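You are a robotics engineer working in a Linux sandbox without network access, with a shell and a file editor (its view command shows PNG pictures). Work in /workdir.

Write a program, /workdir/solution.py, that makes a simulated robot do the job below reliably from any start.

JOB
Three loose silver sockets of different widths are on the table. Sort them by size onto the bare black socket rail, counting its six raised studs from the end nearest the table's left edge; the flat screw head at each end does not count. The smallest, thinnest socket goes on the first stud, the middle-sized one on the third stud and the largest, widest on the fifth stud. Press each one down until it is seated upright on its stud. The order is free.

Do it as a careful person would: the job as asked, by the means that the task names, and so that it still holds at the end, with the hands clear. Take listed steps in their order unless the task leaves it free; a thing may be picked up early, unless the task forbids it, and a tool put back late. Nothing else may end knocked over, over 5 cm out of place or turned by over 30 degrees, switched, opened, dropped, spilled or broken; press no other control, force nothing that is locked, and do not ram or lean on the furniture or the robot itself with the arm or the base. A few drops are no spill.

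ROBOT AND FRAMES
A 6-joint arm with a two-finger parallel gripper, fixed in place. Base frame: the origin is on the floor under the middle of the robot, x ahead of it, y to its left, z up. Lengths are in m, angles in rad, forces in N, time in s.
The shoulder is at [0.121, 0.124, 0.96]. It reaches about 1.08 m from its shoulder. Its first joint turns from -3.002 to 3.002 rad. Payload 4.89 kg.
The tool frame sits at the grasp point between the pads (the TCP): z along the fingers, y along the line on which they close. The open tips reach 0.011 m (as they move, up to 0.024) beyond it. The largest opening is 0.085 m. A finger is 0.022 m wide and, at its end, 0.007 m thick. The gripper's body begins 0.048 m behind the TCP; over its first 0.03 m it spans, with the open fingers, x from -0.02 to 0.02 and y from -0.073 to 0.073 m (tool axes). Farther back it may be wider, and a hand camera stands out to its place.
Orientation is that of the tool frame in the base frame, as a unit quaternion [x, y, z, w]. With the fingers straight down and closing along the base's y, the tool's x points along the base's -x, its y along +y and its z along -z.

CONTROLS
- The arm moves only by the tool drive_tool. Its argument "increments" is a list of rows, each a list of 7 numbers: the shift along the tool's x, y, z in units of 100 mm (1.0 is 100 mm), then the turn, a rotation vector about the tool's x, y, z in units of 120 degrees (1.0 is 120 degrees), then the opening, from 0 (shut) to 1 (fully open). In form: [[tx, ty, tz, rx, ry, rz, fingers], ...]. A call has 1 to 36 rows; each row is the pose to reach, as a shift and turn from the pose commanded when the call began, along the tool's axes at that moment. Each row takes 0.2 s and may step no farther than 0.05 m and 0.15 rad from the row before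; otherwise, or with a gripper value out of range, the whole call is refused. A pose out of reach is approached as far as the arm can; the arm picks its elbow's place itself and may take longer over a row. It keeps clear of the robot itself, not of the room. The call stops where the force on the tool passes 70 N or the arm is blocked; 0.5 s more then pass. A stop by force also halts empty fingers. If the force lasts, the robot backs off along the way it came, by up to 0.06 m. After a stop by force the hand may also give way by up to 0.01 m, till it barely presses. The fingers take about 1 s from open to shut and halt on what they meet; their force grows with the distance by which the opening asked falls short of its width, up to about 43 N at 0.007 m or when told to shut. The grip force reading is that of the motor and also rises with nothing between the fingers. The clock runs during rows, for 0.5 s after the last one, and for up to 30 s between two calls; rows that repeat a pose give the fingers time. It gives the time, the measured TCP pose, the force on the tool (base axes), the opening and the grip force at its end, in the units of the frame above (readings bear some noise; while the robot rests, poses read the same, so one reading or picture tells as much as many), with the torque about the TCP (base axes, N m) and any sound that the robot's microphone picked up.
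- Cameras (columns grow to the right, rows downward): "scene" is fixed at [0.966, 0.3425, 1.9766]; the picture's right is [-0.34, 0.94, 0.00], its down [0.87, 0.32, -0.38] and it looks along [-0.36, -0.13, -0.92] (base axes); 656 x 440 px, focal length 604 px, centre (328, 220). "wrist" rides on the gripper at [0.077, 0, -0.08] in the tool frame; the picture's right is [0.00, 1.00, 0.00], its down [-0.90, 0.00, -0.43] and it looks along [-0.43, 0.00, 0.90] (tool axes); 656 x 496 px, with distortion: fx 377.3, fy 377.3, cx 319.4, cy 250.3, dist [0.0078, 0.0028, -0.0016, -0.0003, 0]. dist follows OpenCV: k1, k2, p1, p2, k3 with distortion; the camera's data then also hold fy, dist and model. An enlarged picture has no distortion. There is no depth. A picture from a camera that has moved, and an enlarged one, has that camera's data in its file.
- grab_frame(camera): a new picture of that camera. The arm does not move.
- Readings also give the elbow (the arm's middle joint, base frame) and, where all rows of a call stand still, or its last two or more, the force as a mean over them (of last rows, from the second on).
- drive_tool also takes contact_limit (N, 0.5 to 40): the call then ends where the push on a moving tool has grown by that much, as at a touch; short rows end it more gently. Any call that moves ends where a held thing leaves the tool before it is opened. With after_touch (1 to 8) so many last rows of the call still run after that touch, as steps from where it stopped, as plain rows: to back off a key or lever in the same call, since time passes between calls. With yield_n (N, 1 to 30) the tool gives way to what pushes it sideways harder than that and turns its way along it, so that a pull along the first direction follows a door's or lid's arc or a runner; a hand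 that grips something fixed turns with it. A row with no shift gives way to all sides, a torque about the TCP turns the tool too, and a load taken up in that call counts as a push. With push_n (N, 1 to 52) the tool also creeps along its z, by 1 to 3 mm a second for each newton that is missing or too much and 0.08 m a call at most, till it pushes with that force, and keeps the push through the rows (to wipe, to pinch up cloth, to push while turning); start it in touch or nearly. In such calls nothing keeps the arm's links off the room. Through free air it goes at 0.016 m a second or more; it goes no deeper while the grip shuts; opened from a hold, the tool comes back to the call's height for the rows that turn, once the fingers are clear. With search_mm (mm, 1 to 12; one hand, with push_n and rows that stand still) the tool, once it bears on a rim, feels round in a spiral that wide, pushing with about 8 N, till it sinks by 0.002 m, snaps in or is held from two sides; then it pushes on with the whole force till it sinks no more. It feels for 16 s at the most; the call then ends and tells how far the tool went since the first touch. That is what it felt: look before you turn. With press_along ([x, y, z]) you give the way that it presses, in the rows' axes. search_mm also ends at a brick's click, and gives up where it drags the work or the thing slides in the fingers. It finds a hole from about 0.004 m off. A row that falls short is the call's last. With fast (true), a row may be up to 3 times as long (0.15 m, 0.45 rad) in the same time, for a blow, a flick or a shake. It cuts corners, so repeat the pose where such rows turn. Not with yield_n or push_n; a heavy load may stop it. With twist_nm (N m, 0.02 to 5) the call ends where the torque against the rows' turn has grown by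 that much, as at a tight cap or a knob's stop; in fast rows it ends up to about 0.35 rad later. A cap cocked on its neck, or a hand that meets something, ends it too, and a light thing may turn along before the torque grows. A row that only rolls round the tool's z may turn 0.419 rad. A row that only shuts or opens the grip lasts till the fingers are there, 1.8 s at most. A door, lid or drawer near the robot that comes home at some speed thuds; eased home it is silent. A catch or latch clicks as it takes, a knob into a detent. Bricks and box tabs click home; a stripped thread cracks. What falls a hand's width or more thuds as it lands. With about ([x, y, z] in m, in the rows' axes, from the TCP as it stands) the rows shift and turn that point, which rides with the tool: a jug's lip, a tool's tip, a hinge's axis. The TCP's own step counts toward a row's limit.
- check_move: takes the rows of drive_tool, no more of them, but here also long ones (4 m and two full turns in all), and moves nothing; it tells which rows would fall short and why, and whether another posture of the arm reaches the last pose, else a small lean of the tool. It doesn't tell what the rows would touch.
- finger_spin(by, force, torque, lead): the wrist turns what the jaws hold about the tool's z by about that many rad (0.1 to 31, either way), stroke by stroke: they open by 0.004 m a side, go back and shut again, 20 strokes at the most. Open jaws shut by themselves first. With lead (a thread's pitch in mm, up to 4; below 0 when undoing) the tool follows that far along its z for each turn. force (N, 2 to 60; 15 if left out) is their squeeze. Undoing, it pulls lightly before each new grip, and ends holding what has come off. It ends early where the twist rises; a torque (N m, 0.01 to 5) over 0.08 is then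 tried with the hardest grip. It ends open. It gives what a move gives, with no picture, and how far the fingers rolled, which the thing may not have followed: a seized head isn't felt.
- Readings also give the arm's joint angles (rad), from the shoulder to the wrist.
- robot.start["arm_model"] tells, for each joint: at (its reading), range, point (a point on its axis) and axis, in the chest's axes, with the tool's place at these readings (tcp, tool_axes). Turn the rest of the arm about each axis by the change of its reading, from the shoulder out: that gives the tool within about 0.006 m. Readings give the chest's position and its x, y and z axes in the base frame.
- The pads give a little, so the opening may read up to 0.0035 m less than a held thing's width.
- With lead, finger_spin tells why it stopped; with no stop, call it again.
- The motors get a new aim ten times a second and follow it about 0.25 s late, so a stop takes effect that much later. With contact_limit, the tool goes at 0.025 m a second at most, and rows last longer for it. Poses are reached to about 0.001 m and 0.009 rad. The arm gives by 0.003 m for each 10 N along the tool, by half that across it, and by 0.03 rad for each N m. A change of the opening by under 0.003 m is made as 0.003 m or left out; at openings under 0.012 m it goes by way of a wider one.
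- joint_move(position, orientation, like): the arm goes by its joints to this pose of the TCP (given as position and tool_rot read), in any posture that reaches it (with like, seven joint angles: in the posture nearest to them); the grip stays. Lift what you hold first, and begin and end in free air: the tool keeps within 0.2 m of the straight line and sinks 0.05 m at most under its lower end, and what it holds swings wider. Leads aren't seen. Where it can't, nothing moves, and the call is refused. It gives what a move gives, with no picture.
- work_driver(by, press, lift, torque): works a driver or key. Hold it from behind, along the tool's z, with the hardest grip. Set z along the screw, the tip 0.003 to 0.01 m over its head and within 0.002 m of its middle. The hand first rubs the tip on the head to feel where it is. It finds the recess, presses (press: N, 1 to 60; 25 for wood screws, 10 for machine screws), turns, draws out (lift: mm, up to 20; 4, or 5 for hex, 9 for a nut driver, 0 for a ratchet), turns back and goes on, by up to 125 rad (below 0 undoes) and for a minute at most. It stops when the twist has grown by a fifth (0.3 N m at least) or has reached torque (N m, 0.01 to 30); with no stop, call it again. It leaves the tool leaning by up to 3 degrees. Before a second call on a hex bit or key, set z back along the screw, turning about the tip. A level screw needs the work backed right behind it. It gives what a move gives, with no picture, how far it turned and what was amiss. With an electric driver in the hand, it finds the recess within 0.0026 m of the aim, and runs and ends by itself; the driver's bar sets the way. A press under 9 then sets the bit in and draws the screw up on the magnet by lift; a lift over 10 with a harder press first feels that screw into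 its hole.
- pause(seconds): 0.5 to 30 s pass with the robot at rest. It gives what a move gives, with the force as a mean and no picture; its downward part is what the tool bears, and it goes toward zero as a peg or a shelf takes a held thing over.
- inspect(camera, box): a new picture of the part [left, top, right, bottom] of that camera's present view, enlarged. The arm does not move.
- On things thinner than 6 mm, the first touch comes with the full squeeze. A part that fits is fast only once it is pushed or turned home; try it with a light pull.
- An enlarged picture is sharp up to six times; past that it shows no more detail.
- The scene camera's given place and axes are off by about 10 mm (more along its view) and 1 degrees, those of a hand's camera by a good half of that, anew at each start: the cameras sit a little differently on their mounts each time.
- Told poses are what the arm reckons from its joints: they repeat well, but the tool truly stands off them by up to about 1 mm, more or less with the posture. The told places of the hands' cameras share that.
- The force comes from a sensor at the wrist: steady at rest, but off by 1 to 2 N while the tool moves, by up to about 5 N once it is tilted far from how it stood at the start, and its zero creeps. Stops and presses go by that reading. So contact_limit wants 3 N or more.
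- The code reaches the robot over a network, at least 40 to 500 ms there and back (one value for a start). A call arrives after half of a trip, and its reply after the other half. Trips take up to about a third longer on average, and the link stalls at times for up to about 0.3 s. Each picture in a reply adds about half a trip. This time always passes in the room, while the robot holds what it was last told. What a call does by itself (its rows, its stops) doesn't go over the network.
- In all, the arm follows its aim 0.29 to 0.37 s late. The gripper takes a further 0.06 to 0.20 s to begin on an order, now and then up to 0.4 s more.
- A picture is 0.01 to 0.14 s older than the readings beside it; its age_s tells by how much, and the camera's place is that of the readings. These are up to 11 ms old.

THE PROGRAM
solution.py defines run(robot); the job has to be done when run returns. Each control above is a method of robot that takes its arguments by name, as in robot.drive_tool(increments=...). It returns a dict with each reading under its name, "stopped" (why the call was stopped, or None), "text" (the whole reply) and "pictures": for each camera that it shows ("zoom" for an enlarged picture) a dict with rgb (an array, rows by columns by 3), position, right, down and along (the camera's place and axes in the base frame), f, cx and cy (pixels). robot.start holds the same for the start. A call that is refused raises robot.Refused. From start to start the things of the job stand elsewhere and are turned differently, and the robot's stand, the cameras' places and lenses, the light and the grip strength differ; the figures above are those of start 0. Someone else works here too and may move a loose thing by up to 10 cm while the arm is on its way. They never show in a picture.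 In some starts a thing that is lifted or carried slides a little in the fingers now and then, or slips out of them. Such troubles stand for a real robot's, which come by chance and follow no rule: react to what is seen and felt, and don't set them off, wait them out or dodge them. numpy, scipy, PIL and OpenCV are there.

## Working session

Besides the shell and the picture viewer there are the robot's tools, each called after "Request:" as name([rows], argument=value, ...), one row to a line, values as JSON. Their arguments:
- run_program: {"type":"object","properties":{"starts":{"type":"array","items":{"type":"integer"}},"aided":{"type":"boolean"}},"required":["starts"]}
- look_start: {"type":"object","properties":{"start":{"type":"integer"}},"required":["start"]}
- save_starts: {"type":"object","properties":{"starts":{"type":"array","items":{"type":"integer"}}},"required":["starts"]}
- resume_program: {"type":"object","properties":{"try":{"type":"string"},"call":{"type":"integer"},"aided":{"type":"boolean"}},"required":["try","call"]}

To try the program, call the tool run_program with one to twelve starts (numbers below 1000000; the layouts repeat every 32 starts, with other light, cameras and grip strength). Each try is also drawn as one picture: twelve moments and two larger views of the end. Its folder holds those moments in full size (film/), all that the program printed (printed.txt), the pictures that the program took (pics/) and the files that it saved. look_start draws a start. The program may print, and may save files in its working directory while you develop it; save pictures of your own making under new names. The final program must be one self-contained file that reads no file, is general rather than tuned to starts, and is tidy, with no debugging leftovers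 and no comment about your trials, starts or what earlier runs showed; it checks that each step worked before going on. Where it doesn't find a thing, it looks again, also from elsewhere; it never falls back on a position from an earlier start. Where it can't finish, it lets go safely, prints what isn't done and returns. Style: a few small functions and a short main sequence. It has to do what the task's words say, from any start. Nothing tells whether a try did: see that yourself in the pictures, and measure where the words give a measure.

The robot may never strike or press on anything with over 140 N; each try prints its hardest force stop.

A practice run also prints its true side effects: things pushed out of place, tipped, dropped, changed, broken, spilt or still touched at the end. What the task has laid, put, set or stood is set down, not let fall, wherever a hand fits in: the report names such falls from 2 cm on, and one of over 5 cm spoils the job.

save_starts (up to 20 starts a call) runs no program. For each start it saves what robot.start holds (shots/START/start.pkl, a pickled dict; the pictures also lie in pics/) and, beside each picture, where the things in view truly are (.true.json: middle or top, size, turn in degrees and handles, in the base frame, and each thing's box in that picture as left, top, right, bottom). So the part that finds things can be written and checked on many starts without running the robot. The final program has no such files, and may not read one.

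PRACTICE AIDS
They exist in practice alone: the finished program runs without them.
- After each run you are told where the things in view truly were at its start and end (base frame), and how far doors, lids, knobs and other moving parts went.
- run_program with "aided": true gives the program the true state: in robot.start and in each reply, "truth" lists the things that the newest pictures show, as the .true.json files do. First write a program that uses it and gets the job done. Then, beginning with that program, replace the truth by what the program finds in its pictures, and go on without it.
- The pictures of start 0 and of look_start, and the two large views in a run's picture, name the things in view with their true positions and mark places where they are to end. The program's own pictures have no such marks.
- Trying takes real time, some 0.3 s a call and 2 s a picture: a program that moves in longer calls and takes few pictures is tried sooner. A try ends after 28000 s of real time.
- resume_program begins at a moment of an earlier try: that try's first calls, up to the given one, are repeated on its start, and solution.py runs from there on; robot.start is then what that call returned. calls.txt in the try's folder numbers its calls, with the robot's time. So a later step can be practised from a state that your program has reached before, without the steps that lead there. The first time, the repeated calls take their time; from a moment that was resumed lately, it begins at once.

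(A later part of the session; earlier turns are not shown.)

Request:
run_program(starts=[300001,300002,300003,300004,300005,300006,300007,300008,300009,300010,300011,300012])

```text
start 300001: the program ran to its end; ended at 204 s after 121 calls; force stops 0; side effects: none; picture: runs/024_start300001/film.png
truly, at the start (base frame, m): socket middle [0.089, 0.654, 0.732], turned 8.0 degrees; socket stud middle [0.232, 0.812, 0.728], turned 0.0 degrees; socket middle [0.01, 0.729, 0.732], turned 135.0 degrees; socket stud middle [0.298, 0.812, 0.728], turned 0.0 degrees; socket middle [0.244, 0.764, 0.732], turned 151.0 degrees; socket stud middle [0.364, 0.812, 0.728], turned 0.0 degrees
truly, at the end (base frame, m): socket middle [0.232, 0.812, 0.742], turned 1.0 degrees; socket stud middle [0.232, 0.812, 0.728], turned 0.0 degrees; socket middle [0.298, 0.812, 0.742], turned -180.0 degrees; socket stud middle [0.298, 0.812, 0.728], turned 0.0 degrees; socket middle [0.364, 0.812, 0.742], turned 180.0 degrees; socket stud middle [0.364, 0.812, 0.728], turned 0.0 degrees; bolt middle [0.355, 0.887, 0.729], turned 35.0 degrees; bolt middle [0.28, 0.887, 0.729], turned 10.0 degrees; air valve lever middle [0.253, 0.93, 0.927], turned to 0.0 degrees (shut 0.0, open 90.0); nut middle [0.44, 0.817, 0.724], turned 0.0 degrees; nut middle [0.468, 0.823, 0.724], turned 25.0 degrees; air line plug middle [0.455, 0.916, 0.726], turned 0.0 degrees; nut middle [0.496, 0.829, 0.724], turned 50.0 degrees; hex key middle [0.52, 0.93, 0.722], turned -50.0 degrees; spanner middle [0.08, 0.83, 0.724], turned 8.0 degrees; spanner middle [0.07, 0.775, 0.723], turned 3.0 degrees
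truly, parts that move: air valve lever turns from 0 (shut) to 90 (open) degrees: 0 at the start, 0 to 0 on the way, 0 at the end; drain cock turns from 0 (shut) to 90 (open) degrees: 0 at the start, 0 to 0 on the way, 0 at the end; compressor switch turns from 0 (shut) to 90 (open) degrees: 0 at the start, 0 to 0 on the way, 0 at the end; safety valve ring slides from 0 (shut) to 8 (open) mm: -0 at the start, -0 to -0 on the way, -0 at the end
All three sockets are seated.

start 300002: the program ran to its end; ended at 217 s after 122 calls; force stops 0; side effects: none; picture: runs/024_start300002/film.png
truly, at the start (base frame, m): socket middle [0.191, 0.505, 0.732], turned 85.0 degrees; socket stud middle [0.232, 0.762, 0.728], turned 0.0 degrees; socket middle [0.017, 0.613, 0.732], turned -108.0 degrees; socket stud middle [0.298, 0.762, 0.728], turned 0.0 degrees; socket middle [0.278, 0.631, 0.732], turned -150.0 degrees; socket stud middle [0.364, 0.762, 0.728], turned 0.0 degrees
truly, at the end (base frame, m): socket middle [0.232, 0.762, 0.742], turned 90.0 degrees; socket stud middle [0.232, 0.762, 0.728], turned 0.0 degrees; socket middle [0.298, 0.762, 0.742], turned -90.0 degrees; socket stud middle [0.298, 0.762, 0.728], turned 0.0 degrees; socket middle [0.364, 0.762, 0.742], turned -179.0 degrees; socket stud middle [0.364, 0.762, 0.728], turned 0.0 degrees; bolt middle [0.28, 0.804, 0.729], turned 10.0 degrees; bolt middle [0.355, 0.804, 0.729], turned 35.0 degrees; air valve lever middle [0.253, 0.88, 0.927], turned to 0.0 degrees (shut 0.0, open 90.0); nut middle [0.44, 0.734, 0.724], turned 0.0 degrees; nut middle [0.468, 0.74, 0.724], turned 25.0 degrees; nut middle [0.496, 0.746, 0.724], turned 50.0 degrees; air line plug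 middle [0.455, 0.866, 0.726], turned 0.0 degrees; pressure knob middle [0.17, 0.927, 0.962], turned to 135.0 degrees (shut 0.0, open 270.0); spanner middle [0.08, 0.78, 0.724], turned 8.0 degrees; spanner middle [0.07, 0.725, 0.723], turned 3.0 degrees
truly, parts that move: air valve lever turns from 0 (shut) to 90 (open) degrees: 0 at the start, 0 to 0 on the way, 0 at the end; pressure knob turns from 0 (shut) to 270 (open) degrees: 135 at the start, 135 to 135 on the way, 135 at the end; drain cock turns from 0 (shut) to 90 (open) degrees: 0 at the start, 0 to 0 on the way, 0 at the end; compressor switch turns from 0 (shut) to 90 (open) degrees: 0 at the start, 0 to 0 on the way, 0 at the end; safety valve ring slides from 0 (shut) to 8 (open) mm: -0 at the start, -0 to -0 on the way, -0 at the end
All three sockets are seated.

start 300003: the program ran to its end; ended at 167 s after 124 calls; force stops 0; side effects: none; picture: runs/024_start300003/film.png
truly, at the start (base frame, m): socket middle [0.217, 0.492, 0.732], turned 98.0 degrees; socket stud middle [0.232, 0.762, 0.728], turned 0.0 degrees; socket middle [0.041, 0.575, 0.732], turned 126.0 degrees; socket stud middle [0.298, 0.762, 0.728], turned 0.0 degrees; socket middle [0.234, 0.622, 0.732], turned 118.0 degrees; socket stud middle [0.364, 0.762, 0.728], turned 0.0 degrees; spanner middle [0.07, 0.725, 0.723], turned 3.0 degrees
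truly, at the end (base frame, m): socket middle [0.232, 0.762, 0.742], turned 94.0 degrees; socket stud middle [0.232, 0.762, 0.728], turned 0.0 degrees; socket middle [0.298, 0.762, 0.742], turned 91.0 degrees; socket stud middle [0.298, 0.762, 0.728], turned 0.0 degrees; socket middle [0.364, 0.762, 0.742], turned 90.0 degrees; socket stud middle [0.364, 0.762, 0.728], turned 0.0 degrees; bolt middle [0.33, 0.815, 0.729], turned 10.0 degrees; bolt middle [0.405, 0.815, 0.729], turned 35.0 degrees; air valve lever middle [0.253, 0.88, 0.927], turned to 0.0 degrees (shut 0.0, open 90.0); nut middle [0.49, 0.745, 0.724], turned 0.0 degrees; nut middle [0.518, 0.751, 0.724], turned 25.0 degrees; pressure knob middle [0.17, 0.927, 0.962], turned to 135.0 degrees (shut 0.0, open 270.0); spanner middle [0.08, 0.78, 0.724], turned 8.0 degrees; hex key middle [0.52, 0.88, 0.722], turned -50.0 degrees; spanner middle [0.07, 0.725, 0.723], turned 3.0 degrees; drain cock middle [0.07, 0.881, 0.741], turned to 0.0 degrees (shut 0.0, open 90.0)
truly, parts that move: air valve lever turns from 0 (shut) to 90 (open) degrees: 0 at the start, 0 to 0 on the way, 0 at the end; pressure knob turns from 0 (shut) to 270 (open) degrees: 135 at the start, 135 to 135 on the way, 135 at the end; drain cock turns from 0 (shut) to 90 (open) degrees: 0 at the start, 0 to 0 on the way, 0 at the end; compressor switch turns from 0 (shut) to 90 (open) degrees: 0 at the start, 0 to 0 on the way, 0 at the end; safety valve ring slides from 0 (shut) to 8 (open) mm: -0 at the start, -0 to -0 on the way, -0 at the end
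All three sockets are seated.

start 300004: the program ran to its end; ended at 156 s after 121 calls; force stops 0; side effects: none; picture: runs/024_start300004/film.png
truly, at the start (base frame, m): socket middle [0.159, 0.482, 0.732], turned 113.0 degrees; socket stud middle [0.182, 0.762, 0.728], turned 0.0 degrees; socket middle [0.055, 0.623, 0.732], turned 106.0 degrees; socket stud middle [0.248, 0.762, 0.728], turned 0.0 degrees; socket middle [0.245, 0.532, 0.732], turned -49.0 degrees; socket stud middle [0.314, 0.762, 0.728], turned 0.0 degrees; spanner middle [0.02, 0.725, 0.723], turned 3.0 degrees; spanner middle [0.03, 0.78, 0.724], turned 8.0 degrees; compressor switch middle [-0.038, 0.883, 0.908], turned to 0.0 degrees (shut 0.0, open 90.0); air valve lever middle [0.203, 0.88, 0.927], turned to 0.0 degrees (shut 0.0, open 90.0)
truly, at the end (base frame, m): socket middle [0.182, 0.762, 0.742], turned 91.0 degrees; socket stud middle [0.182, 0.762, 0.728], turned 0.0 degrees; socket middle [0.248, 0.762, 0.742], turned 85.0 degrees; socket stud middle [0.248, 0.762, 0.728], turned 0.0 degrees; socket middle [0.314, 0.762, 0.742], turned -90.0 degrees; socket stud middle [0.314, 0.762, 0.728], turned 0.0 degrees; bolt middle [0.278, 0.815, 0.729], turned 10.0 degrees; bolt middle [0.353, 0.815, 0.729], turned 35.0 degrees; nut middle [0.438, 0.745, 0.724], turned 0.0 degrees; air line plug middle [0.405, 0.866, 0.726], turned 0.0 degrees; nut middle [0.466, 0.751, 0.724], turned 25.0 degrees; pressure knob middle [0.12, 0.927, 0.962], turned to 135.0 degrees (shut 0.0, open 270.0); nut middle [0.494, 0.757, 0.724], turned 50.0 degrees; spanner middle [0.03, 0.78, 0.724], turned 8.0 degrees; hex key middle [0.47, 0.88, 0.722], turned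 -50.0 degrees; spanner middle [0.02, 0.725, 0.723], turned 3.0 degrees
truly, parts that move: compressor switch turns from 0 (shut) to 90 (open) degrees: 0 at the start, 0 to 0 on the way, 0 at the end; air valve lever turns from 0 (shut) to 90 (open) degrees: 0 at the start, 0 to 0 on the way, 0 at the end; pressure knob turns from 0 (shut) to 270 (open) degrees: 135 at the start, 135 to 135 on the way, 135 at the end; drain cock turns from 0 (shut) to 90 (open) degrees: 0 at the start, 0 to 0 on the way, 0 at the end
All three sockets are seated.

start 300005: the program ran to its end; ended at 189 s after 126 calls; force stops 0; side effects: none; picture: runs/024_start300005/film.png
truly, at the start (base frame, m): socket middle [0.161, 0.505, 0.732], turned -2.0 degrees; socket stud middle [0.232, 0.762, 0.728], turned 0.0 degrees; socket middle [0.133, 0.646, 0.732], turned 76.0 degrees; socket stud middle [0.298, 0.762, 0.728], turned 0.0 degrees; socket middle [0.198, 0.58, 0.732], turned 81.0 degrees; socket stud middle [0.364, 0.762, 0.728], turned 0.0 degrees
truly, at the end (base frame, m): socket middle [0.232, 0.762, 0.742], turned 0.0 degrees; socket stud middle [0.232, 0.762, 0.728], turned 0.0 degrees; socket middle [0.298, 0.762, 0.742], turned 89.0 degrees; socket stud middle [0.298, 0.762, 0.728], turned 0.0 degrees; socket middle [0.364, 0.762, 0.742], turned 89.0 degrees; socket stud middle [0.364, 0.762, 0.728], turned 0.0 degrees; bolt middle [0.313, 0.815, 0.729], turned 10.0 degrees; bolt middle [0.388, 0.815, 0.729], turned 35.0 degrees; nut middle [0.473, 0.745, 0.724], turned 0.0 degrees; nut middle [0.501, 0.751, 0.724], turned 25.0 degrees; air line plug middle [0.455, 0.866, 0.726], turned 0.0 degrees; hex key middle [0.52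, 0.88, 0.722], turned -50.0 degrees; spanner middle [0.08, 0.78, 0.724], turned 8.0 degrees; spanner middle [0.07, 0.725, 0.723], turned 3.0 degrees; drain cock middle [0.07, 0.881, 0.741], turned to 0.0 degrees (shut 0.0, open 90.0); blue air line middle [0.344, 1.069, 0.749]
truly, parts that move: drain cock turns from 0 (shut) to 90 (open) degrees: 0 at the start, 0 to 0 on the way, 0 at the end
All three sockets are seated.

start 300006: the program ran to its end; ended at 160 s after 118 calls; force stops 0; side effects: none; picture: runs/024_start300006/film.png
truly, at the start (base frame, m): socket middle [0.126, 0.593, 0.732], turned 21.0 degrees; socket stud middle [0.282, 0.812, 0.728], turned 0.0 degrees; socket middle [0.071, 0.668, 0.732], turned -101.0 degrees; socket stud middle [0.348, 0.812, 0.728], turned 0.0 degrees; socket middle [0.335, 0.63, 0.732], turned -104.0 degrees; socket stud middle [0.414, 0.812, 0.728], turned 0.0 degrees
truly, at the end (base frame, m): socket middle [0.282, 0.812, 0.742], turned 1.0 degrees; socket stud middle [0.282, 0.812, 0.728], turned 0.0 degrees; socket middle [0.348, 0.812, 0.742], turned -91.0 degrees; socket stud middle [0.348, 0.812, 0.728], turned 0.0 degrees; socket middle [0.414, 0.812, 0.742], turned -89.0 degrees; socket stud middle [0.414, 0.812, 0.728], turned 0.0 degrees; bolt middle [0.405, 0.884, 0.729], turned 35.0 degrees; bolt middle [0.33, 0.884, 0.729], turned 10.0 degrees; air valve lever middle [0.303, 0.93, 0.927], turned to 0.0 degrees (shut 0.0, open 90.0); nut middle [0.49, 0.814, 0.724], turned 0.0 degrees; nut middle [0.518, 0.82, 0.724], turned 25.0 degrees; nut middle [0.546, 0.826, 0.724], turned 50.0 degrees; air line plug middle [0.505, 0.916, 0.726], turned 0.0 degrees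; pressure knob middle [0.22, 0.977, 0.962], turned to 135.0 degrees (shut 0.0, open 270.0); spanner middle [0.13, 0.83, 0.724], turned 8.0 degrees; hex key middle [0.57, 0.93, 0.722], turned -50.0 degrees
truly, parts that move: air valve lever turns from 0 (shut) to 90 (open) degrees: 0 at the start, 0 to 0 on the way, 0 at the end; pressure knob turns from 0 (shut) to 270 (open) degrees: 135 at the start, 135 to 135 on the way, 135 at the end; compressor switch turns from 0 (shut) to 90 (open) degrees: 0 at the start, 0 to 0 on the way, 0 at the end; safety valve ring slides from 0 (shut) to 8 (open) mm: -0 at the start, -0 to -0 on the way, -0 at the end; drain cock turns from 0 (shut) to 90 (open) degrees: 0 at the start, 0 to 0 on the way, 0 at the end
All three sockets are seated.

start 300007: the program ran to its end; ended at 202 s after 125 calls; force stops 0; side effects: none; picture: runs/024_start300007/film.png
truly, at the start (base frame, m): socket middle [0.189, 0.608, 0.732], turned 125.0 degrees; socket stud middle [0.232, 0.812, 0.728], turned 0.0 degrees; socket middle [0.088, 0.713, 0.732], turned 82.0 degrees; socket stud middle [0.298, 0.812, 0.728], turned 0.0 degrees; socket middle [0.228, 0.63, 0.732], turned -76.0 degrees; socket stud middle [0.364, 0.812, 0.728], turned 0.0 degrees; compressor switch middle [0.012, 0.933, 0.908], turned to 0.0 degrees (shut 0.0, open 90.0)
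truly, at the end (base frame, m): socket middle [0.232, 0.812, 0.742], turned 90.0 degrees; socket stud middle [0.232, 0.812, 0.728], turned 0.0 degrees; socket middle [0.298, 0.812, 0.742], turned 90.0 degrees; socket stud middle [0.298, 0.812, 0.728], turned 0.0 degrees; socket middle [0.364, 0.812, 0.742], turned -89.0 degrees; socket stud middle [0.364, 0.812, 0.728], turned 0.0 degrees; bolt middle [0.331, 0.865, 0.729], turned 10.0 degrees; air valve lever middle [0.253, 0.93, 0.927], turned to 0.0 degrees (shut 0.0, open 90.0); bolt middle [0.406, 0.865, 0.729], turned 35.0 degrees; nut middle [0.491, 0.795, 0.724], turned 0.0 degrees; nut middle [0.519, 0.801, 0.724], turned 25.0 degrees; pressure knob middle [0.17, 0.977, 0.962], turned to 135.0 degrees (shut 0.0, open 270.0); spanner middle [0.08, 0.83, 0.724], turned 8.0 degrees; hex key middle [0.52, 0.93, 0.722], turned -50.0 degrees; spanner middle [0.07, 0.775, 0.723], turned 3.0 degrees; drain cock middle [0.07, 0.931, 0.741], turned to 0.0 degrees (shut 0.0, open 90.0)
truly, parts that move: compressor switch turns from 0 (shut) to 90 (open) degrees: 0 at the start, 0 to 0 on the way, 0 at the end; air valve lever turns from 0 (shut) to 90 (open) degrees: 0 at the start, 0 to 0 on the way, 0 at the end; pressure knob turns from 0 (shut) to 270 (open) degrees: 135 at the start, 135 to 135 on the way, 135 at the end; safety valve ring slides from 0 (shut) to 8 (open) mm: -0 at the start, -0 to -0 on the way, -0 at the end; drain cock turns from 0 (shut) to 90 (open) degrees: 0 at the start, 0 to 0 on the way, 0 at the end
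All three sockets are seated.

start 300008: the program ran to its end; ended at 190 s after 124 calls; force stops 0; side effects: none; picture: runs/024_start300008/film.png
truly, at the start (base frame, m): socket middle [0.108, 0.603, 0.732], turned 126.0 degrees; socket stud middle [0.232, 0.812, 0.728], turned 0.0 degrees; socket middle [-0.001, 0.682, 0.732], turned -157.0 degrees; socket stud middle [0.298, 0.812, 0.728], turned 0.0 degrees; socket middle [0.245, 0.74, 0.732], turned 116.0 degrees; socket stud middle [0.364, 0.812, 0.728], turned 0.0 degrees
truly, at the end (base frame, m): socket middle [0.232, 0.812, 0.742], turned 91.0 degrees; socket stud middle [0.232, 0.812, 0.728], turned 0.0 degrees; socket middle [0.298, 0.812, 0.742], turned -180.0 degrees; socket stud middle [0.298, 0.812, 0.728], turned 0.0 degrees; socket middle [0.364, 0.812, 0.742], turned 91.0 degrees; socket stud middle [0.364, 0.812, 0.728], turned 0.0 degrees; bolt middle [0.28, 0.853, 0.729], turned 10.0 degrees; bolt middle [0.355, 0.853, 0.729], turned 35.0 degrees; air valve lever middle [0.253, 0.93, 0.927], turned to 0.0 degrees (shut 0.0, open 90.0); nut middle [0.44, 0.783, 0.724], turned 0.0 degrees; nut middle [0.468, 0.789, 0.724], turned 25.0 degrees; nut middle [0.496, 0.795, 0.724], turned 50.0 degrees; air line plug middle [0.455, 0.916, 0.726], turned 0.0 degrees; pressure knob middle [0.17, 0.977, 0.962], turned to 135.0 degrees (shut 0.0, open 270.0); spanner middle [0.08, 0.83, 0.724], turned 8.0 degrees; spanner middle [0.07, 0.775, 0.723], turned 3.0 degrees
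truly, parts that move: air valve lever turns from 0 (shut) to 90 (open) degrees: 0 at the start, 0 to 0 on the way, 0 at the end; pressure knob turns from 0 (shut) to 270 (open) degrees: 135 at the start, 135 to 135 on the way, 135 at the end; drain cock turns from 0 (shut) to 90 (open) degrees: 0 at the start, 0 to 0 on the way, 0 at the end
All three sockets are seated.

start 300009: the program ran to its end; ended at 209 s after 126 calls; force stops 0; side effects: none; picture: runs/024_start300009/film.png
truly, at the start (base frame, m): socket middle [0.179, 0.611, 0.732], turned -104.0 degrees; socket stud middle [0.282, 0.862, 0.728], turned 0.0 degrees; socket middle [0.093, 0.766, 0.732], turned -36.0 degrees; socket stud middle [0.348, 0.862, 0.728], turned 0.0 degrees; socket middle [0.268, 0.641, 0.732], turned 94.0 degrees; socket stud middle [0.414, 0.862, 0.728], turned 0.0 degrees; spanner middle [0.12, 0.825, 0.723], turned 3.0 degrees; spanner middle [0.13, 0.88, 0.724], turned 8.0 degrees; air valve lever middle [0.303, 0.98, 0.927], turned to 0.0 degrees (shut 0.0, open 90.0); compressor switch middle [0.062, 0.983, 0.908], turned to 0.0 degrees (shut 0.0, open 90.0); pressure knob middle [0.22, 1.027, 0.962], turned to 135.0 degrees (shut 0.0, open 270.0); bolt middle [0.33, 0.925, 0.729], turned 10.0 degrees; safety valve ring middle [0.09, 1.027, 0.979], slid to -0.0 (shut 0.0, open 0.008); drain cock middle [0.12, 0.981, 0.741], turned to 0.0 degrees (shut 0.0, open 90.0); bolt middle [0.405, 0.925, 0.729], turned 35.0 degrees
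truly, at the end (base frame, m): socket middle [0.282, 0.862, 0.742], turned -89.0 degrees; socket stud middle [0.282, 0.862, 0.728], turned 0.0 degrees; socket middle [0.348, 0.862, 0.742], turned 1.0 degrees; socket stud middle [0.348, 0.862, 0.728], turned 0.0 degrees; socket middle [0.414, 0.862, 0.742], turned 90.0 degrees; socket stud middle [0.414, 0.862, 0.728], turned 0.0 degrees; bolt middle [0.405, 0.925, 0.729], turned 35.0 degrees; bolt middle [0.33, 0.925, 0.729], turned 10.0 degrees; air valve lever middle [0.303, 0.98, 0.927], turned to 0.0 degrees (shut 0.0, open 90.0); nut middle [0.49, 0.855, 0.724], turned 0.0 degrees; nut middle [0.518, 0.861, 0.724], turned 25.0 degrees; nut middle [0.546, 0.867, 0.724], turned 50.0 degrees; air line plug middle [0.505, 0.966, 0.726], turned 0.0 degrees; pressure knob middle [0.22, 1.027, 0.962], turned to 135.0 degrees (shut 0.0, open 270.0); hex key middle [0.57, 0.98, 0.722], turned -50.0 degrees; spanner middle [0.13, 0.88, 0.724], turned 8.0 degrees
truly, parts that move: air valve lever turns from 0 (shut) to 90 (open) degrees: 0 at the start, 0 to 0 on the way, 0 at the end; compressor switch turns from 0 (shut) to 90 (open) degrees: 0 at the start, 0 to 0 on the way, 0 at the end; pressure knob turns from 0 (shut) to 270 (open) degrees: 135 at the start, 135 to 135 on the way, 135 at the end; safety valve ring slides from 0 (shut) to 8 (open) mm: -0 at the start, -0 to -0 on the way, -0 at the end; drain cock turns from 0 (shut) to 90 (open) degrees: 0 at the start, 0 to 0 on the way, 0 at the end
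All three sockets are seated.

start 300010: the program ran to its end; ended at 187 s after 123 calls; force stops 0; side effects: none; picture: runs/024_start300010/film.png
truly, at the start (base frame, m): socket middle [0.502, 0.307, 0.732], turned 152.0 degrees; socket stud middle [0.738, 0.41, 0.728], turned -45.0 degrees; socket middle [0.431, 0.481, 0.732], turned 119.0 degrees; socket stud middle [0.785, 0.363, 0.728], turned -45.0 degrees; socket middle [0.674, 0.402, 0.732], turned 108.0 degrees; socket stud middle [0.832, 0.317, 0.728], turned -45.0 degrees
truly, at the end (base frame, m): socket middle [0.738, 0.41, 0.742], turned 131.0 degrees; socket stud middle [0.738, 0.41, 0.728], turned -45.0 degrees; socket middle [0.785, 0.363, 0.742], turned 135.0 degrees; socket stud middle [0.785, 0.363, 0.728], turned -45.0 degrees; socket middle [0.832, 0.317, 0.742], turned 136.0 degrees; socket stud middle [0.832, 0.317, 0.728], turned -45.0 degrees; bolt middle [0.83, 0.393, 0.729], turned -35.0 degrees; bolt middle [0.883, 0.34, 0.729], turned -10.0 degrees; air valve lever middle [0.837, 0.479, 0.927], turned to 0.0 degrees (shut 0.0, open 90.0); nut middle [0.894, 0.231, 0.724], turned -45.0 degrees; nut middle [0.918, 0.215, 0.724], turned -20.0 degrees; air line plug middle [0.969, 0.326, 0.726], turned -45.0 degrees; nut middle [0.942, 0.199, 0.724], turned 5.0 degrees; pressure knob middle [0.811, 0.571, 0.962], turned to 135.0 degrees (shut 0.0, open 270.0); hex key middle [1.025, 0.29, 0.722], turned -95.0 degrees; spanner middle [0.644, 0.53, 0.724], turned -37.0 degrees
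truly, parts that move: air valve lever turns from 0 (shut) to 90 (open) degrees: 0 at the start, 0 to 0 on the way, 0 at the end; pressure knob turns from 0 (shut) to 270 (open) degrees: 135 at the start, 135 to 135 on the way, 135 at the end; drain cock turns from 0 (shut) to 90 (open) degrees: 0 at the start, 0 to 0 on the way, 0 at the end; compressor switch turns from 0 (shut) to 90 (open) degrees: 0 at the start, 0 to 0 on the way, 0 at the end; safety valve ring slides from 0 (shut) to 8 (open) mm: -0 at the start, -0 to -0 on the way, -0 at the end
All three sockets are seated.

start 300011: the program ran to its end; ended at 157 s after 118 calls; force stops 0; side effects: none; picture: runs/024_start300011/film.png
truly, at the start (base frame, m): socket middle [0.116, 0.692, 0.732], turned 47.0 degrees; socket stud middle [0.182, 0.862, 0.728], turned 0.0 degrees; socket middle [0.097, 0.771, 0.732], turned -110.0 degrees; socket stud middle [0.248, 0.862, 0.728], turned 0.0 degrees; socket middle [0.23, 0.787, 0.732], turned -153.0 degrees; socket stud middle [0.314, 0.862, 0.728], turned 0.0 degrees
truly, at the end (base frame, m): socket middle [0.182, 0.862, 0.742], turned 91.0 degrees; socket stud middle [0.182, 0.862, 0.728], turned 0.0 degrees; socket middle [0.248, 0.862, 0.742], turned -90.0 degrees; socket stud middle [0.248, 0.862, 0.728], turned 0.0 degrees; socket middle [0.314, 0.862, 0.742], turned 180.0 degrees; socket stud middle [0.314, 0.862, 0.728], turned 0.0 degrees; bolt middle [0.265, 0.915, 0.729], turned 10.0 degrees; bolt middle [0.34, 0.915, 0.729], turned 35.0 degrees; air valve lever middle [0.203, 0.98, 0.927], turned to 0.0 degrees (shut 0.0, open 90.0); nut middle [0.425, 0.845, 0.724], turned 0.0 degrees; nut middle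 [0.453, 0.851, 0.724], turned 25.0 degrees; pressure knob middle [0.12, 1.027, 0.962], turned to 135.0 degrees (shut 0.0, open 270.0); spanner middle [0.03, 0.88, 0.724], turned 8.0 degrees; hex key middle [0.47, 0.98, 0.722], turned -50.0 degrees; spanner middle [0.02, 0.825, 0.723], turned 3.0 degrees; drain cock middle [0.02, 0.981, 0.741], turned to 0.0 degrees (shut 0.0, open 90.0)
truly, parts that move: air valve lever turns from 0 (shut) to 90 (open) degrees: 0 at the start, 0 to 0 on the way, 0 at the end; pressure knob turns from 0 (shut) to 270 (open) degrees: 135 at the start, 135 to 135 on the way, 135 at the end; drain cock turns from 0 (shut) to 90 (open) degrees: 0 at the start, 0 to 0 on the way, 0 at the end
All three sockets are seated.

start 300012: the program ran to its end; ended at 225 s after 121 calls; force stops 0; side effects: none; picture: runs/024_start300012/film.png
truly, at the start (base frame, m): socket middle [0.257, 0.645, 0.732], turned 65.0 degrees; socket stud middle [0.232, 0.862, 0.728], turned 0.0 degrees; socket middle [0.075, 0.7, 0.732], turned -133.0 degrees; socket stud middle [0.298, 0.862, 0.728], turned 0.0 degrees; socket middle [0.278, 0.772, 0.732], turned -20.0 degrees; socket stud middle [0.364, 0.862, 0.728], turned 0.0 degrees
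truly, at the end (base frame, m): socket middle [0.232, 0.862, 0.742], turned 91.0 degrees; socket stud middle [0.232, 0.862, 0.728], turned 0.0 degrees; socket middle [0.298, 0.862, 0.742], turned -88.0 degrees; socket stud middle [0.298, 0.862, 0.728], turned 0.0 degrees; socket middle [0.364, 0.862, 0.742], turned 1.0 degrees; socket stud middle [0.364, 0.862, 0.728], turned 0.0 degrees; bolt middle [0.355, 0.9, 0.729], turned 35.0 degrees; bolt middle [0.28, 0.9, 0.729], turned 10.0 degrees; air valve lever middle [0.253, 0.98, 0.927], turned to 0.0 degrees (shut 0.0, open 90.0); nut middle [0.44, 0.83, 0.724], turned 0.0 degrees; nut middle [0.468, 0.836, 0.724], turned 25.0 degrees; nut middle [0.496, 0.842, 0.724], turned 50.0 degrees; air line plug middle [0.455, 0.966, 0.726], turned 0.0 degrees; pressure knob middle [0.17, 1.027, 0.962], turned to 135.0 degrees (shut 0.0, open 270.0); spanner middle [0.08, 0.88, 0.724], turned 8.0 degrees; hex key middle [0.52, 0.98, 0.722], turned -50.0 degrees
truly, parts that move: air valve lever turns from 0 (shut) to 90 (open) degrees: 0 at the start, 0 to 0 on the way, 0 at the end; pressure knob turns from 0 (shut) to 270 (open) degrees: 135 at the start, 135 to 135 on the way, 135 at the end; drain cock turns from 0 (shut) to 90 (open) degrees: 0 at the start, 0 to 0 on the way, 0 at the end
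All three sockets are seated.
```

View /workdir/runs/024_start300010/film.png

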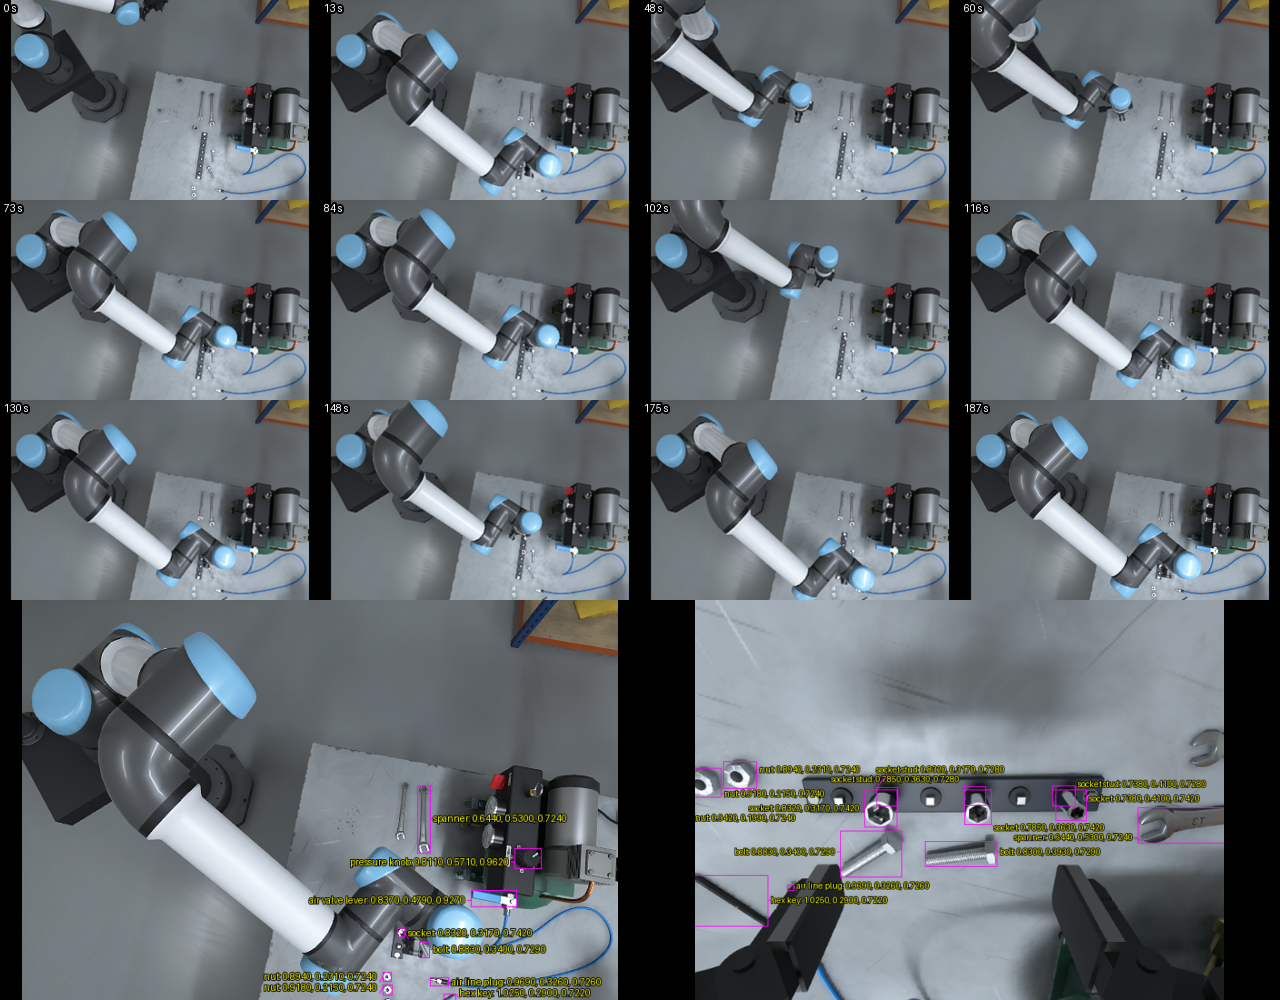

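```bash
cd /workdir; ls runs/024_start300010 runs/024_start300010/film; sed -n 1,200p runs/023_start20/trace.txt | grep -n -A40 "^press \[0\]" | head -70
```

```text
runs/024_start300010:
calls.txt
film
film.png
pics
printed.txt
solution.py

runs/024_start300010/film:
00_0s.png
01_13s.png
02_48s.png
03_60s.png
04_73s.png
05_84s.png
06_102s.png
07_116s.png
08_130s.png
09_148s.png
10_175s.png
11_187s.png
77:press [0]
78-     #46 83.8 [0.283, 0.8634, 0.7905] [0.3, 0.4, -1.7] 0.0273   
79-     #48 85.6 [0.2843, 0.862, 0.7915] [0.3, 0.4, -1.1] 0.0273   
80-     #49 look 23 [(0.014, [0.282, 0.862, 0.743], -179.0, 0), (0.017, [0.14, 0.719, 0.732], 164.0, 0), (0.019, [0.344, 0.696, 0.732], 146.0, 0)]
81-   find_mouth 0.76 [0.2844, 0.8635, 0.755] 8.3 turn 0 off [-0.2, 1.2]
82-     #50 88.2 [0.2843, 0.8621, 0.7916] [0.1, 0.8, -1.3] 0.0   
83-     #51 89.6 [0.2849, 0.8635, 0.7837] [0.0, 0.1, -0.6] 0.0   
84-     #52 91.8 [0.2849, 0.8636, 0.7782] [-0.3, 0.3, 0.6] 0.0 {'contact_limit': 5}  stopped in row 5: the force on the tool changed by as much as was asked; the commanded pose now lies on the ro
85-     #53 94.2 [0.2854, 0.864, 0.7779] [-1.3, -2.8, 15.3] 0.0 {'push_n': 15}  
86-     #54 96.6 [0.2857, 0.8641, 0.7776] [-0.1, -3.5, 24.8] 0.0 {'push_n': 25}  
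87-     #55 99.0 [0.2865, 0.8643, 0.7769] [0.3, -5.5, 34.6] 0.0 {'push_n': 35}  
88-     #56 101.4 [0.2865, 0.8643, 0.7768] [-0.8, -6.7, 43.0] 0.0 {'push_n': 43}  
89-     #57 103.7 [0.2865, 0.8644, 0.7768] [-1.1, -8.0, 48.4] 0.0 {'push_n': 48}  
90-     #58 105.9 [0.2851, 0.8639, 0.7933] [0.4, 0.4, -0.3] 0.0   
91-PRINT Stud 1: the socket did not snap home.
92-let_go [0]
93-     #59 108.1 [0.285, 0.8639, 0.7932] [0.7, 0.3, -0.8] 0.0328   
94-     #60 109.8 [0.285, 0.8639, 0.8106] [0.0, -0.1, -1.5] 0.0328   
95-     #61 111.2 [0.2851, 0.864, 0.8106] [0.1, -0.6, -1.7] 0.0328   
96-put_on [2]
97-pick [2]
98-     #63 113.6 [0.1391, 0.7973, 0.8051] [0.6, 0.3, -0.8] 0.0367   
99-     #64 look 24 [(0.014, [0.282, 0.862, 0.743], -179.0, 0), (0.017, [0.14, 0.719, 0.732], 164.0, 0), (0.019, [0.344, 0.696, 0.732], 146.0, 0)]
100-   find_mouth 0.64 [0.1422, 0.7194, 0.745] 12.3 turn 45 off [0.2, -0.2]
101-   find_square 165
102-     #65 115.8 [0.143, 0.719, 0.7847] [0.0, 1.2, -0.9] 0.0367   
103-     #66 look 25 [(0.014, [0.282, 0.862, 0.743], -179.0, 0), (0.017, [0.14, 0.719, 0.732], 164.0, 0), (0.019, [0.344, 0.696, 0.732], 146.0, 0)]
104-   find_mouth 0.79 [0.142, 0.7198, 0.745] 12.3 turn 45 off [-0.2, 0.4]
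105-     #67 117.9 [0.1415, 0.7198, 0.7742] [0.7, 0.6, -0.3] 0.0367   
106-     #68 119.9 [0.1414, 0.72, 0.7548] [0.2, 0.7, -0.1] 0.0367 {'contact_limit': 5}  
107-     #69 122.1 [0.1414, 0.7199, 0.7547] [0.5, 1.0, -0.1] 0.0167   
108-     #70 123.9 [0.1412, 0.7206, 0.7913] [0.7, -0.1, -1.2] 0.0167   
109-     #71 127.1 [0.3509, 0.8197, 0.7895] [-0.5, 0.5, -1.1] 0.0167   
110-     #72 128.9 [0.3498, 0.8704, 0.7914] [0.3, 0.8, 0.0] 0.0167   
111-line_up [2]
112-     #73 look 26 [(0.014, [0.282, 0.862, 0.743], -179.0, 0), (0.017, [0.349, 0.869, 0.767], 180.0, 0), (0.019, [0.344, 0.696, 0.732], 146.0, 0)]
113-   find_mouth 0.77 [0.3512, 0.8683, 0.7819] 12.3 turn 0 off [1.4, -2.0]
114-   find_held 0.69 foot-tcp [0.5, -1.5, 36.1] tilt [-0.1, -0.0]
115-     #74 look 27 [(0.014, [0.282, 0.862, 0.743], -179.0, 0), (0.017, [0.349, 0.869, 0.767], 180.0, 0), (0.019, [0.344, 0.696, 0.732], 146.0, 0)]
116-   find_stud [-0.4, 0.3]
117-     #75 132.8 [0.3497, 0.8635, 0.7763] [0.5, 0.5, -0.8] 0.0167   
--
194:press [0]
195-     #134 220.4 [0.2832, 0.864, 0.7911] [0.9, 0.0, -1.6] 0.0273   
196-     #136 222.2 [0.2849, 0.8625, 0.7908] [0.3, 0.6, -0.7] 0.0273   
197-     #137 look 40 [(0.014, [0.282, 0.862, 0.743], -179.0, 0), (0.017, [0.348, 0.862, 0.742], -179.0, 0), (0.019, [0.411, 0.761, 0.732], 100.0, 180)]
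198-   find_mouth 0.78 [0.2844, 0.8631, 0.755] 8.3 turn 0 off [-0.2, 0.8]
199-     #138 224.8 [0.2849, 0.8625, 0.7908] [0.5, 0.7, -0.8] 0.0   
200-     #139 226.2 [0.2847, 0.8625, 0.7838] [0.0, -0.6, -0.3] 0.0   
```

```bash
cd /workdir; cat t_end.py; cat t_ly5.py; cat t_ly3.py; cat lg.py lm.py
```

```text
from src import *
from lg import *
import pickle,time
D=pickle.load(open('lying.pkl','rb')); g=[]
for x in D:
    if x['t'] and x['kind']=='close':
        v=View(x['pic'],x['mount']); t0=time.time(); m=find_lying(v,x['guess'],x['flats']); dt=time.time()-t0
        r=m.place-v.place; yaw=np.arctan2(r[1],r[0]); way=yaw+wrap(m.turn-yaw,np.pi)
        if abs(way-yaw)>0.55: continue
        axes=np.c_[heading(way+QUARTER),UP,heading(way)]; p=m.place-LENGTH/2*heading(way)
        h=find_mouth(v,p,0.005,[x['flats']],axes=axes)
        im=v.plan(p,0.017,0.0001,axes)[0][::-1].astype(np.uint8).copy(); cv2.putText(im,f"{h.score:.2f} {x['flats']*1e3:.0f} {m.score:.2f}",(5,30),0,1.0,255,2); g.append((h.score,im))
print(dt); g.sort(key=lambda a:a[0]); tile([a[1] for a in g],8,240)
from src import *
import pickle,sys,time
from multiprocessing import Pool
def outline(axis, flats, ray):
    arc = np.linspace(0.3, np.pi - 0.3, 20)[:, None]
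    side = np.cross(axis, ray) / np.linalg.norm(np.cross(axis, ray))
    arch, lines = np.cos(arc) * side + np.sin(arc) * np.cross(axis, side), []
    for end, shoulder, radius in ((-0.0122, 0.0025, rim_radius(flats) + 0.0005), (0.0122, 0.005, FOOT_RADIUS)):
        length = np.linspace(end, shoulder, 20)[:, None] * axis
        lines += [length + radius * side, length - radius * side, end * axis + radius * arch]
    seen=ray+np.array(lines)
    return (seen*ray[2]/seen[...,2:]-ray)@[1,1j,0]
def sharp(grey,k,f=2.5):
    return edge_field(np.exp(np.log(grey + 15) - cv2.GaussianBlur(np.log(grey + 15), (0, 0), f*k) + 4) - 15, k)
def fl(view, guess, flats):
    guess = view.point(view.pixel(guess), TABLE_Z + rim_radius(flats) + 0.0005); out=[]
    for cell,k,f in ((0.0003,1.0,2.5),(0.0004,0.8,2.5),(0.0003,1.0,5)):
        grey, places, inside = view.plan(guess, 0.035, cell)
        field, ray = sharp(grey,k,f) * inside, guess-view.place
        n=round(0.02/cell); c=len(grey)//2; P=np.pad(field,40); ms=[[],[]]
        for j,tilt in enumerate((0,0.14)):
          for yaw in np.radians(np.arange(0, 360, 5)):
            L=outline(heading(yaw)-tilt*UP,flats,ray); w=np.gradient(L,axis=1); nn=-(w/abs(w))**2
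            ij=np.rint(np.stack([L.imag,L.real],-1)/cell).astype(int)+c+40-n
            re,im=P.real.astype(np.float32),P.imag.astype(np.float32)
            parts=np.array([sum(re[i:i+2*n+1,jj:jj+2*n+1]*np.float32(q.real)+im[i:i+2*n+1,jj:jj+2*n+1]*np.float32(q.imag) for (i,jj),q in zip(a,b))/20 for a,b in zip(ij,nn)])
            score=(parts.mean(0)+parts.min(0))/2
            peak = np.unravel_index(score.argmax(), score.shape)
            ms[j].append(Match(score[peak], places[peak[0]+c-n,peak[1]+c-n], flats, yaw))
        out+=[best_first(ms[0])[0],best_first(ms[0]+ms[1])[0]]
    return out
def one(x):
    r=fl(View(x['pic'],x['mount']),x['guess'],x['flats']); t=x['t']
    return [(m.score,np.linalg.norm((m.place-t['centre'])[:2])*1e3 if t else 0,m.turn) for m in r]
if __name__=='__main__':
    np.set_printoptions(suppress=True,linewidth=220,precision=2)
    D=pickle.load(open('lying.pkl','rb'))
    with Pool(2) as p: R=np.array(p.map(one,D))
    pickle.dump(R,open('ly5.pkl','wb'))
    for kind in('far','close'):
        P=np.array([x['kind']==kind and x['t'] is not None for x in D]); N=np.array([x['kind']==kind and x['t'] is None for x in D])
        print(kind); print(np.c_[np.sort(R[P,:,0],0)[:6].T,np.sort(R[N,:,0],0)[-6:].T,np.sort(R[P,:,1],0)[-4:].T])
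    R4=pickle.load(open('ly4.pkl','rb'))
    print([(D[i]['name'],D[i]['kind'],R[i,1,0].round(2),R4[i,1,0].round(2)) for i in range(len(D)) if D[i]['kind']=='close' and ((D[i]['t'] is None and R4[i,1,0]>0.32) or (D[i]['t'] and R4[i,1,0]<0.4))])
    print('direction disagreements',[(D[i]['name'],D[i]['flats']) for i in range(len(D)) if D[i]['t'] and np.cos(R[i,1,2]-R4[i,1,2])<0])
from src import *
from lg import *
import glob,sys,pickle
FL={0.014:0.0083,0.017:0.0123,0.019:0.0143}
D=[]
for s in (25,26,27,28):
    for e in log(f'014_start{s}'):
        if e['tag'] in('far','hover'):
            t=e['truth']; D.append(dict(kind='far' if e['tag']=='far' else 'close',pic=e['pic'],mount=e['mount'],guess=np.array(t['centre'])+[0.003,-0.004,0],flats=FL[t['size'][0]],t=t,name=f'{s}'))
for d in sorted(glob.glob('runs/02[01]_*')):
    L=log(d[5:]); lying=None; seen=[]
    for i,e in enumerate(L):
        ly=[t for t in (e['truth'] or []) if t['name']=='socket' and t['tilt']>60]
        if ly: lying=ly[0]
        if e['tag'] not in('find_again','stand_up','let_go') or not e['args'] or lying is None: continue
        v=View(e['pic'],e['mount']); g=v.point(v.pixel(e['args'][0]),0.728)
        key=np.r_[g,e['p'],e['R'][0]*0.05]
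        if any(np.linalg.norm(key-k)<0.012 for k in seen): continue
        seen.append(key)
        dist=np.linalg.norm((g-lying['centre'])[:2])
        if 0.025<dist<0.06: continue
        D.append(dict(kind='far' if e['p'][2]>0.9 else 'close',pic=e['pic'],mount=e['mount'],guess=e['args'][0],flats=FL[lying['size'][0]],t=lying if dist<0.03 else None,name=f'{d[5:]} {i}'))
pickle.dump(D,open('lying.pkl','wb'))
import collections; print(collections.Counter((x['kind'],x['t'] is not None) for x in D))
g=[]
for x in D:
    if x['name'][0]=='0' and x['t']:
        v=View(x['pic'],x['mount']); m=find_lying(v,x['guess'],x['flats']); im=x['pic']['rgb'].copy()
        pts=np.concatenate(lying_outline(m.turn,x['flats'],m.place-v.place))
        for q in v.pixel(m.place+np.c_[pts.real,pts.imag,0*pts.real]): cv2.circle(im,tuple(int(a) for a in q),2,(255,0,0),-1)
        cv2.putText(im,f"{x['name'][9:]} {m.score:.2f} t{x['t']['tilt']}",(5,35),0,1.2,(255,255,0),2); g.append((m.score,im))
g.sort(key=lambda a:a[0]); print(np.round([a[0] for a in g],2)); tile([a[1] for a in g[:12]],4,492,376)
import pickle,cv2,numpy as np,glob
from lm import tile
def log(d):
    d=glob.glob(f'/workdir/runs/{d}')[0]
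    l=pickle.load(open(d+'/log.pkl','rb'))
    for e in l: e['pic']['rgb']=cv2.imdecode(e['pic']['rgb'],cv2.IMREAD_UNCHANGED)
    return l
if __name__=='__main__':
    import sys
    l=log(sys.argv[1]); idx=eval(sys.argv[2]); nc=int(sys.argv[3]); w=int(sys.argv[4]) if len(sys.argv)>4 else 656
    g=[]
    for i in idx:
        x=l[i]['pic']['rgb'].copy(); cv2.putText(x,f"{i} {l[i]['tag']}",(5,25),0,0.8,(255,255,0),2); g.append(x)
    tile(g,nc,w,w*502//656)
import pickle,glob,cv2,numpy as np,sys
def load(pat='runs/009_*'):
    return {d.split('/')[-1]:pickle.load(open(d+'/log.pkl','rb')) for d in sorted(glob.glob(pat))}
def tile(g,nc,w,h=None,out='m.png'):
    h=h or w
    g=[cv2.resize(x if x.ndim==3 else cv2.cvtColor(x,cv2.COLOR_GRAY2RGB),(w,h),interpolation=cv2.INTER_AREA) for x in g]
    while len(g)%nc:g.append(g[0]*0)
    cv2.imwrite(out,np.vstack([np.hstack(g[r:r+nc]) for r in range(0,len(g),nc)])[:,:,::-1])
```

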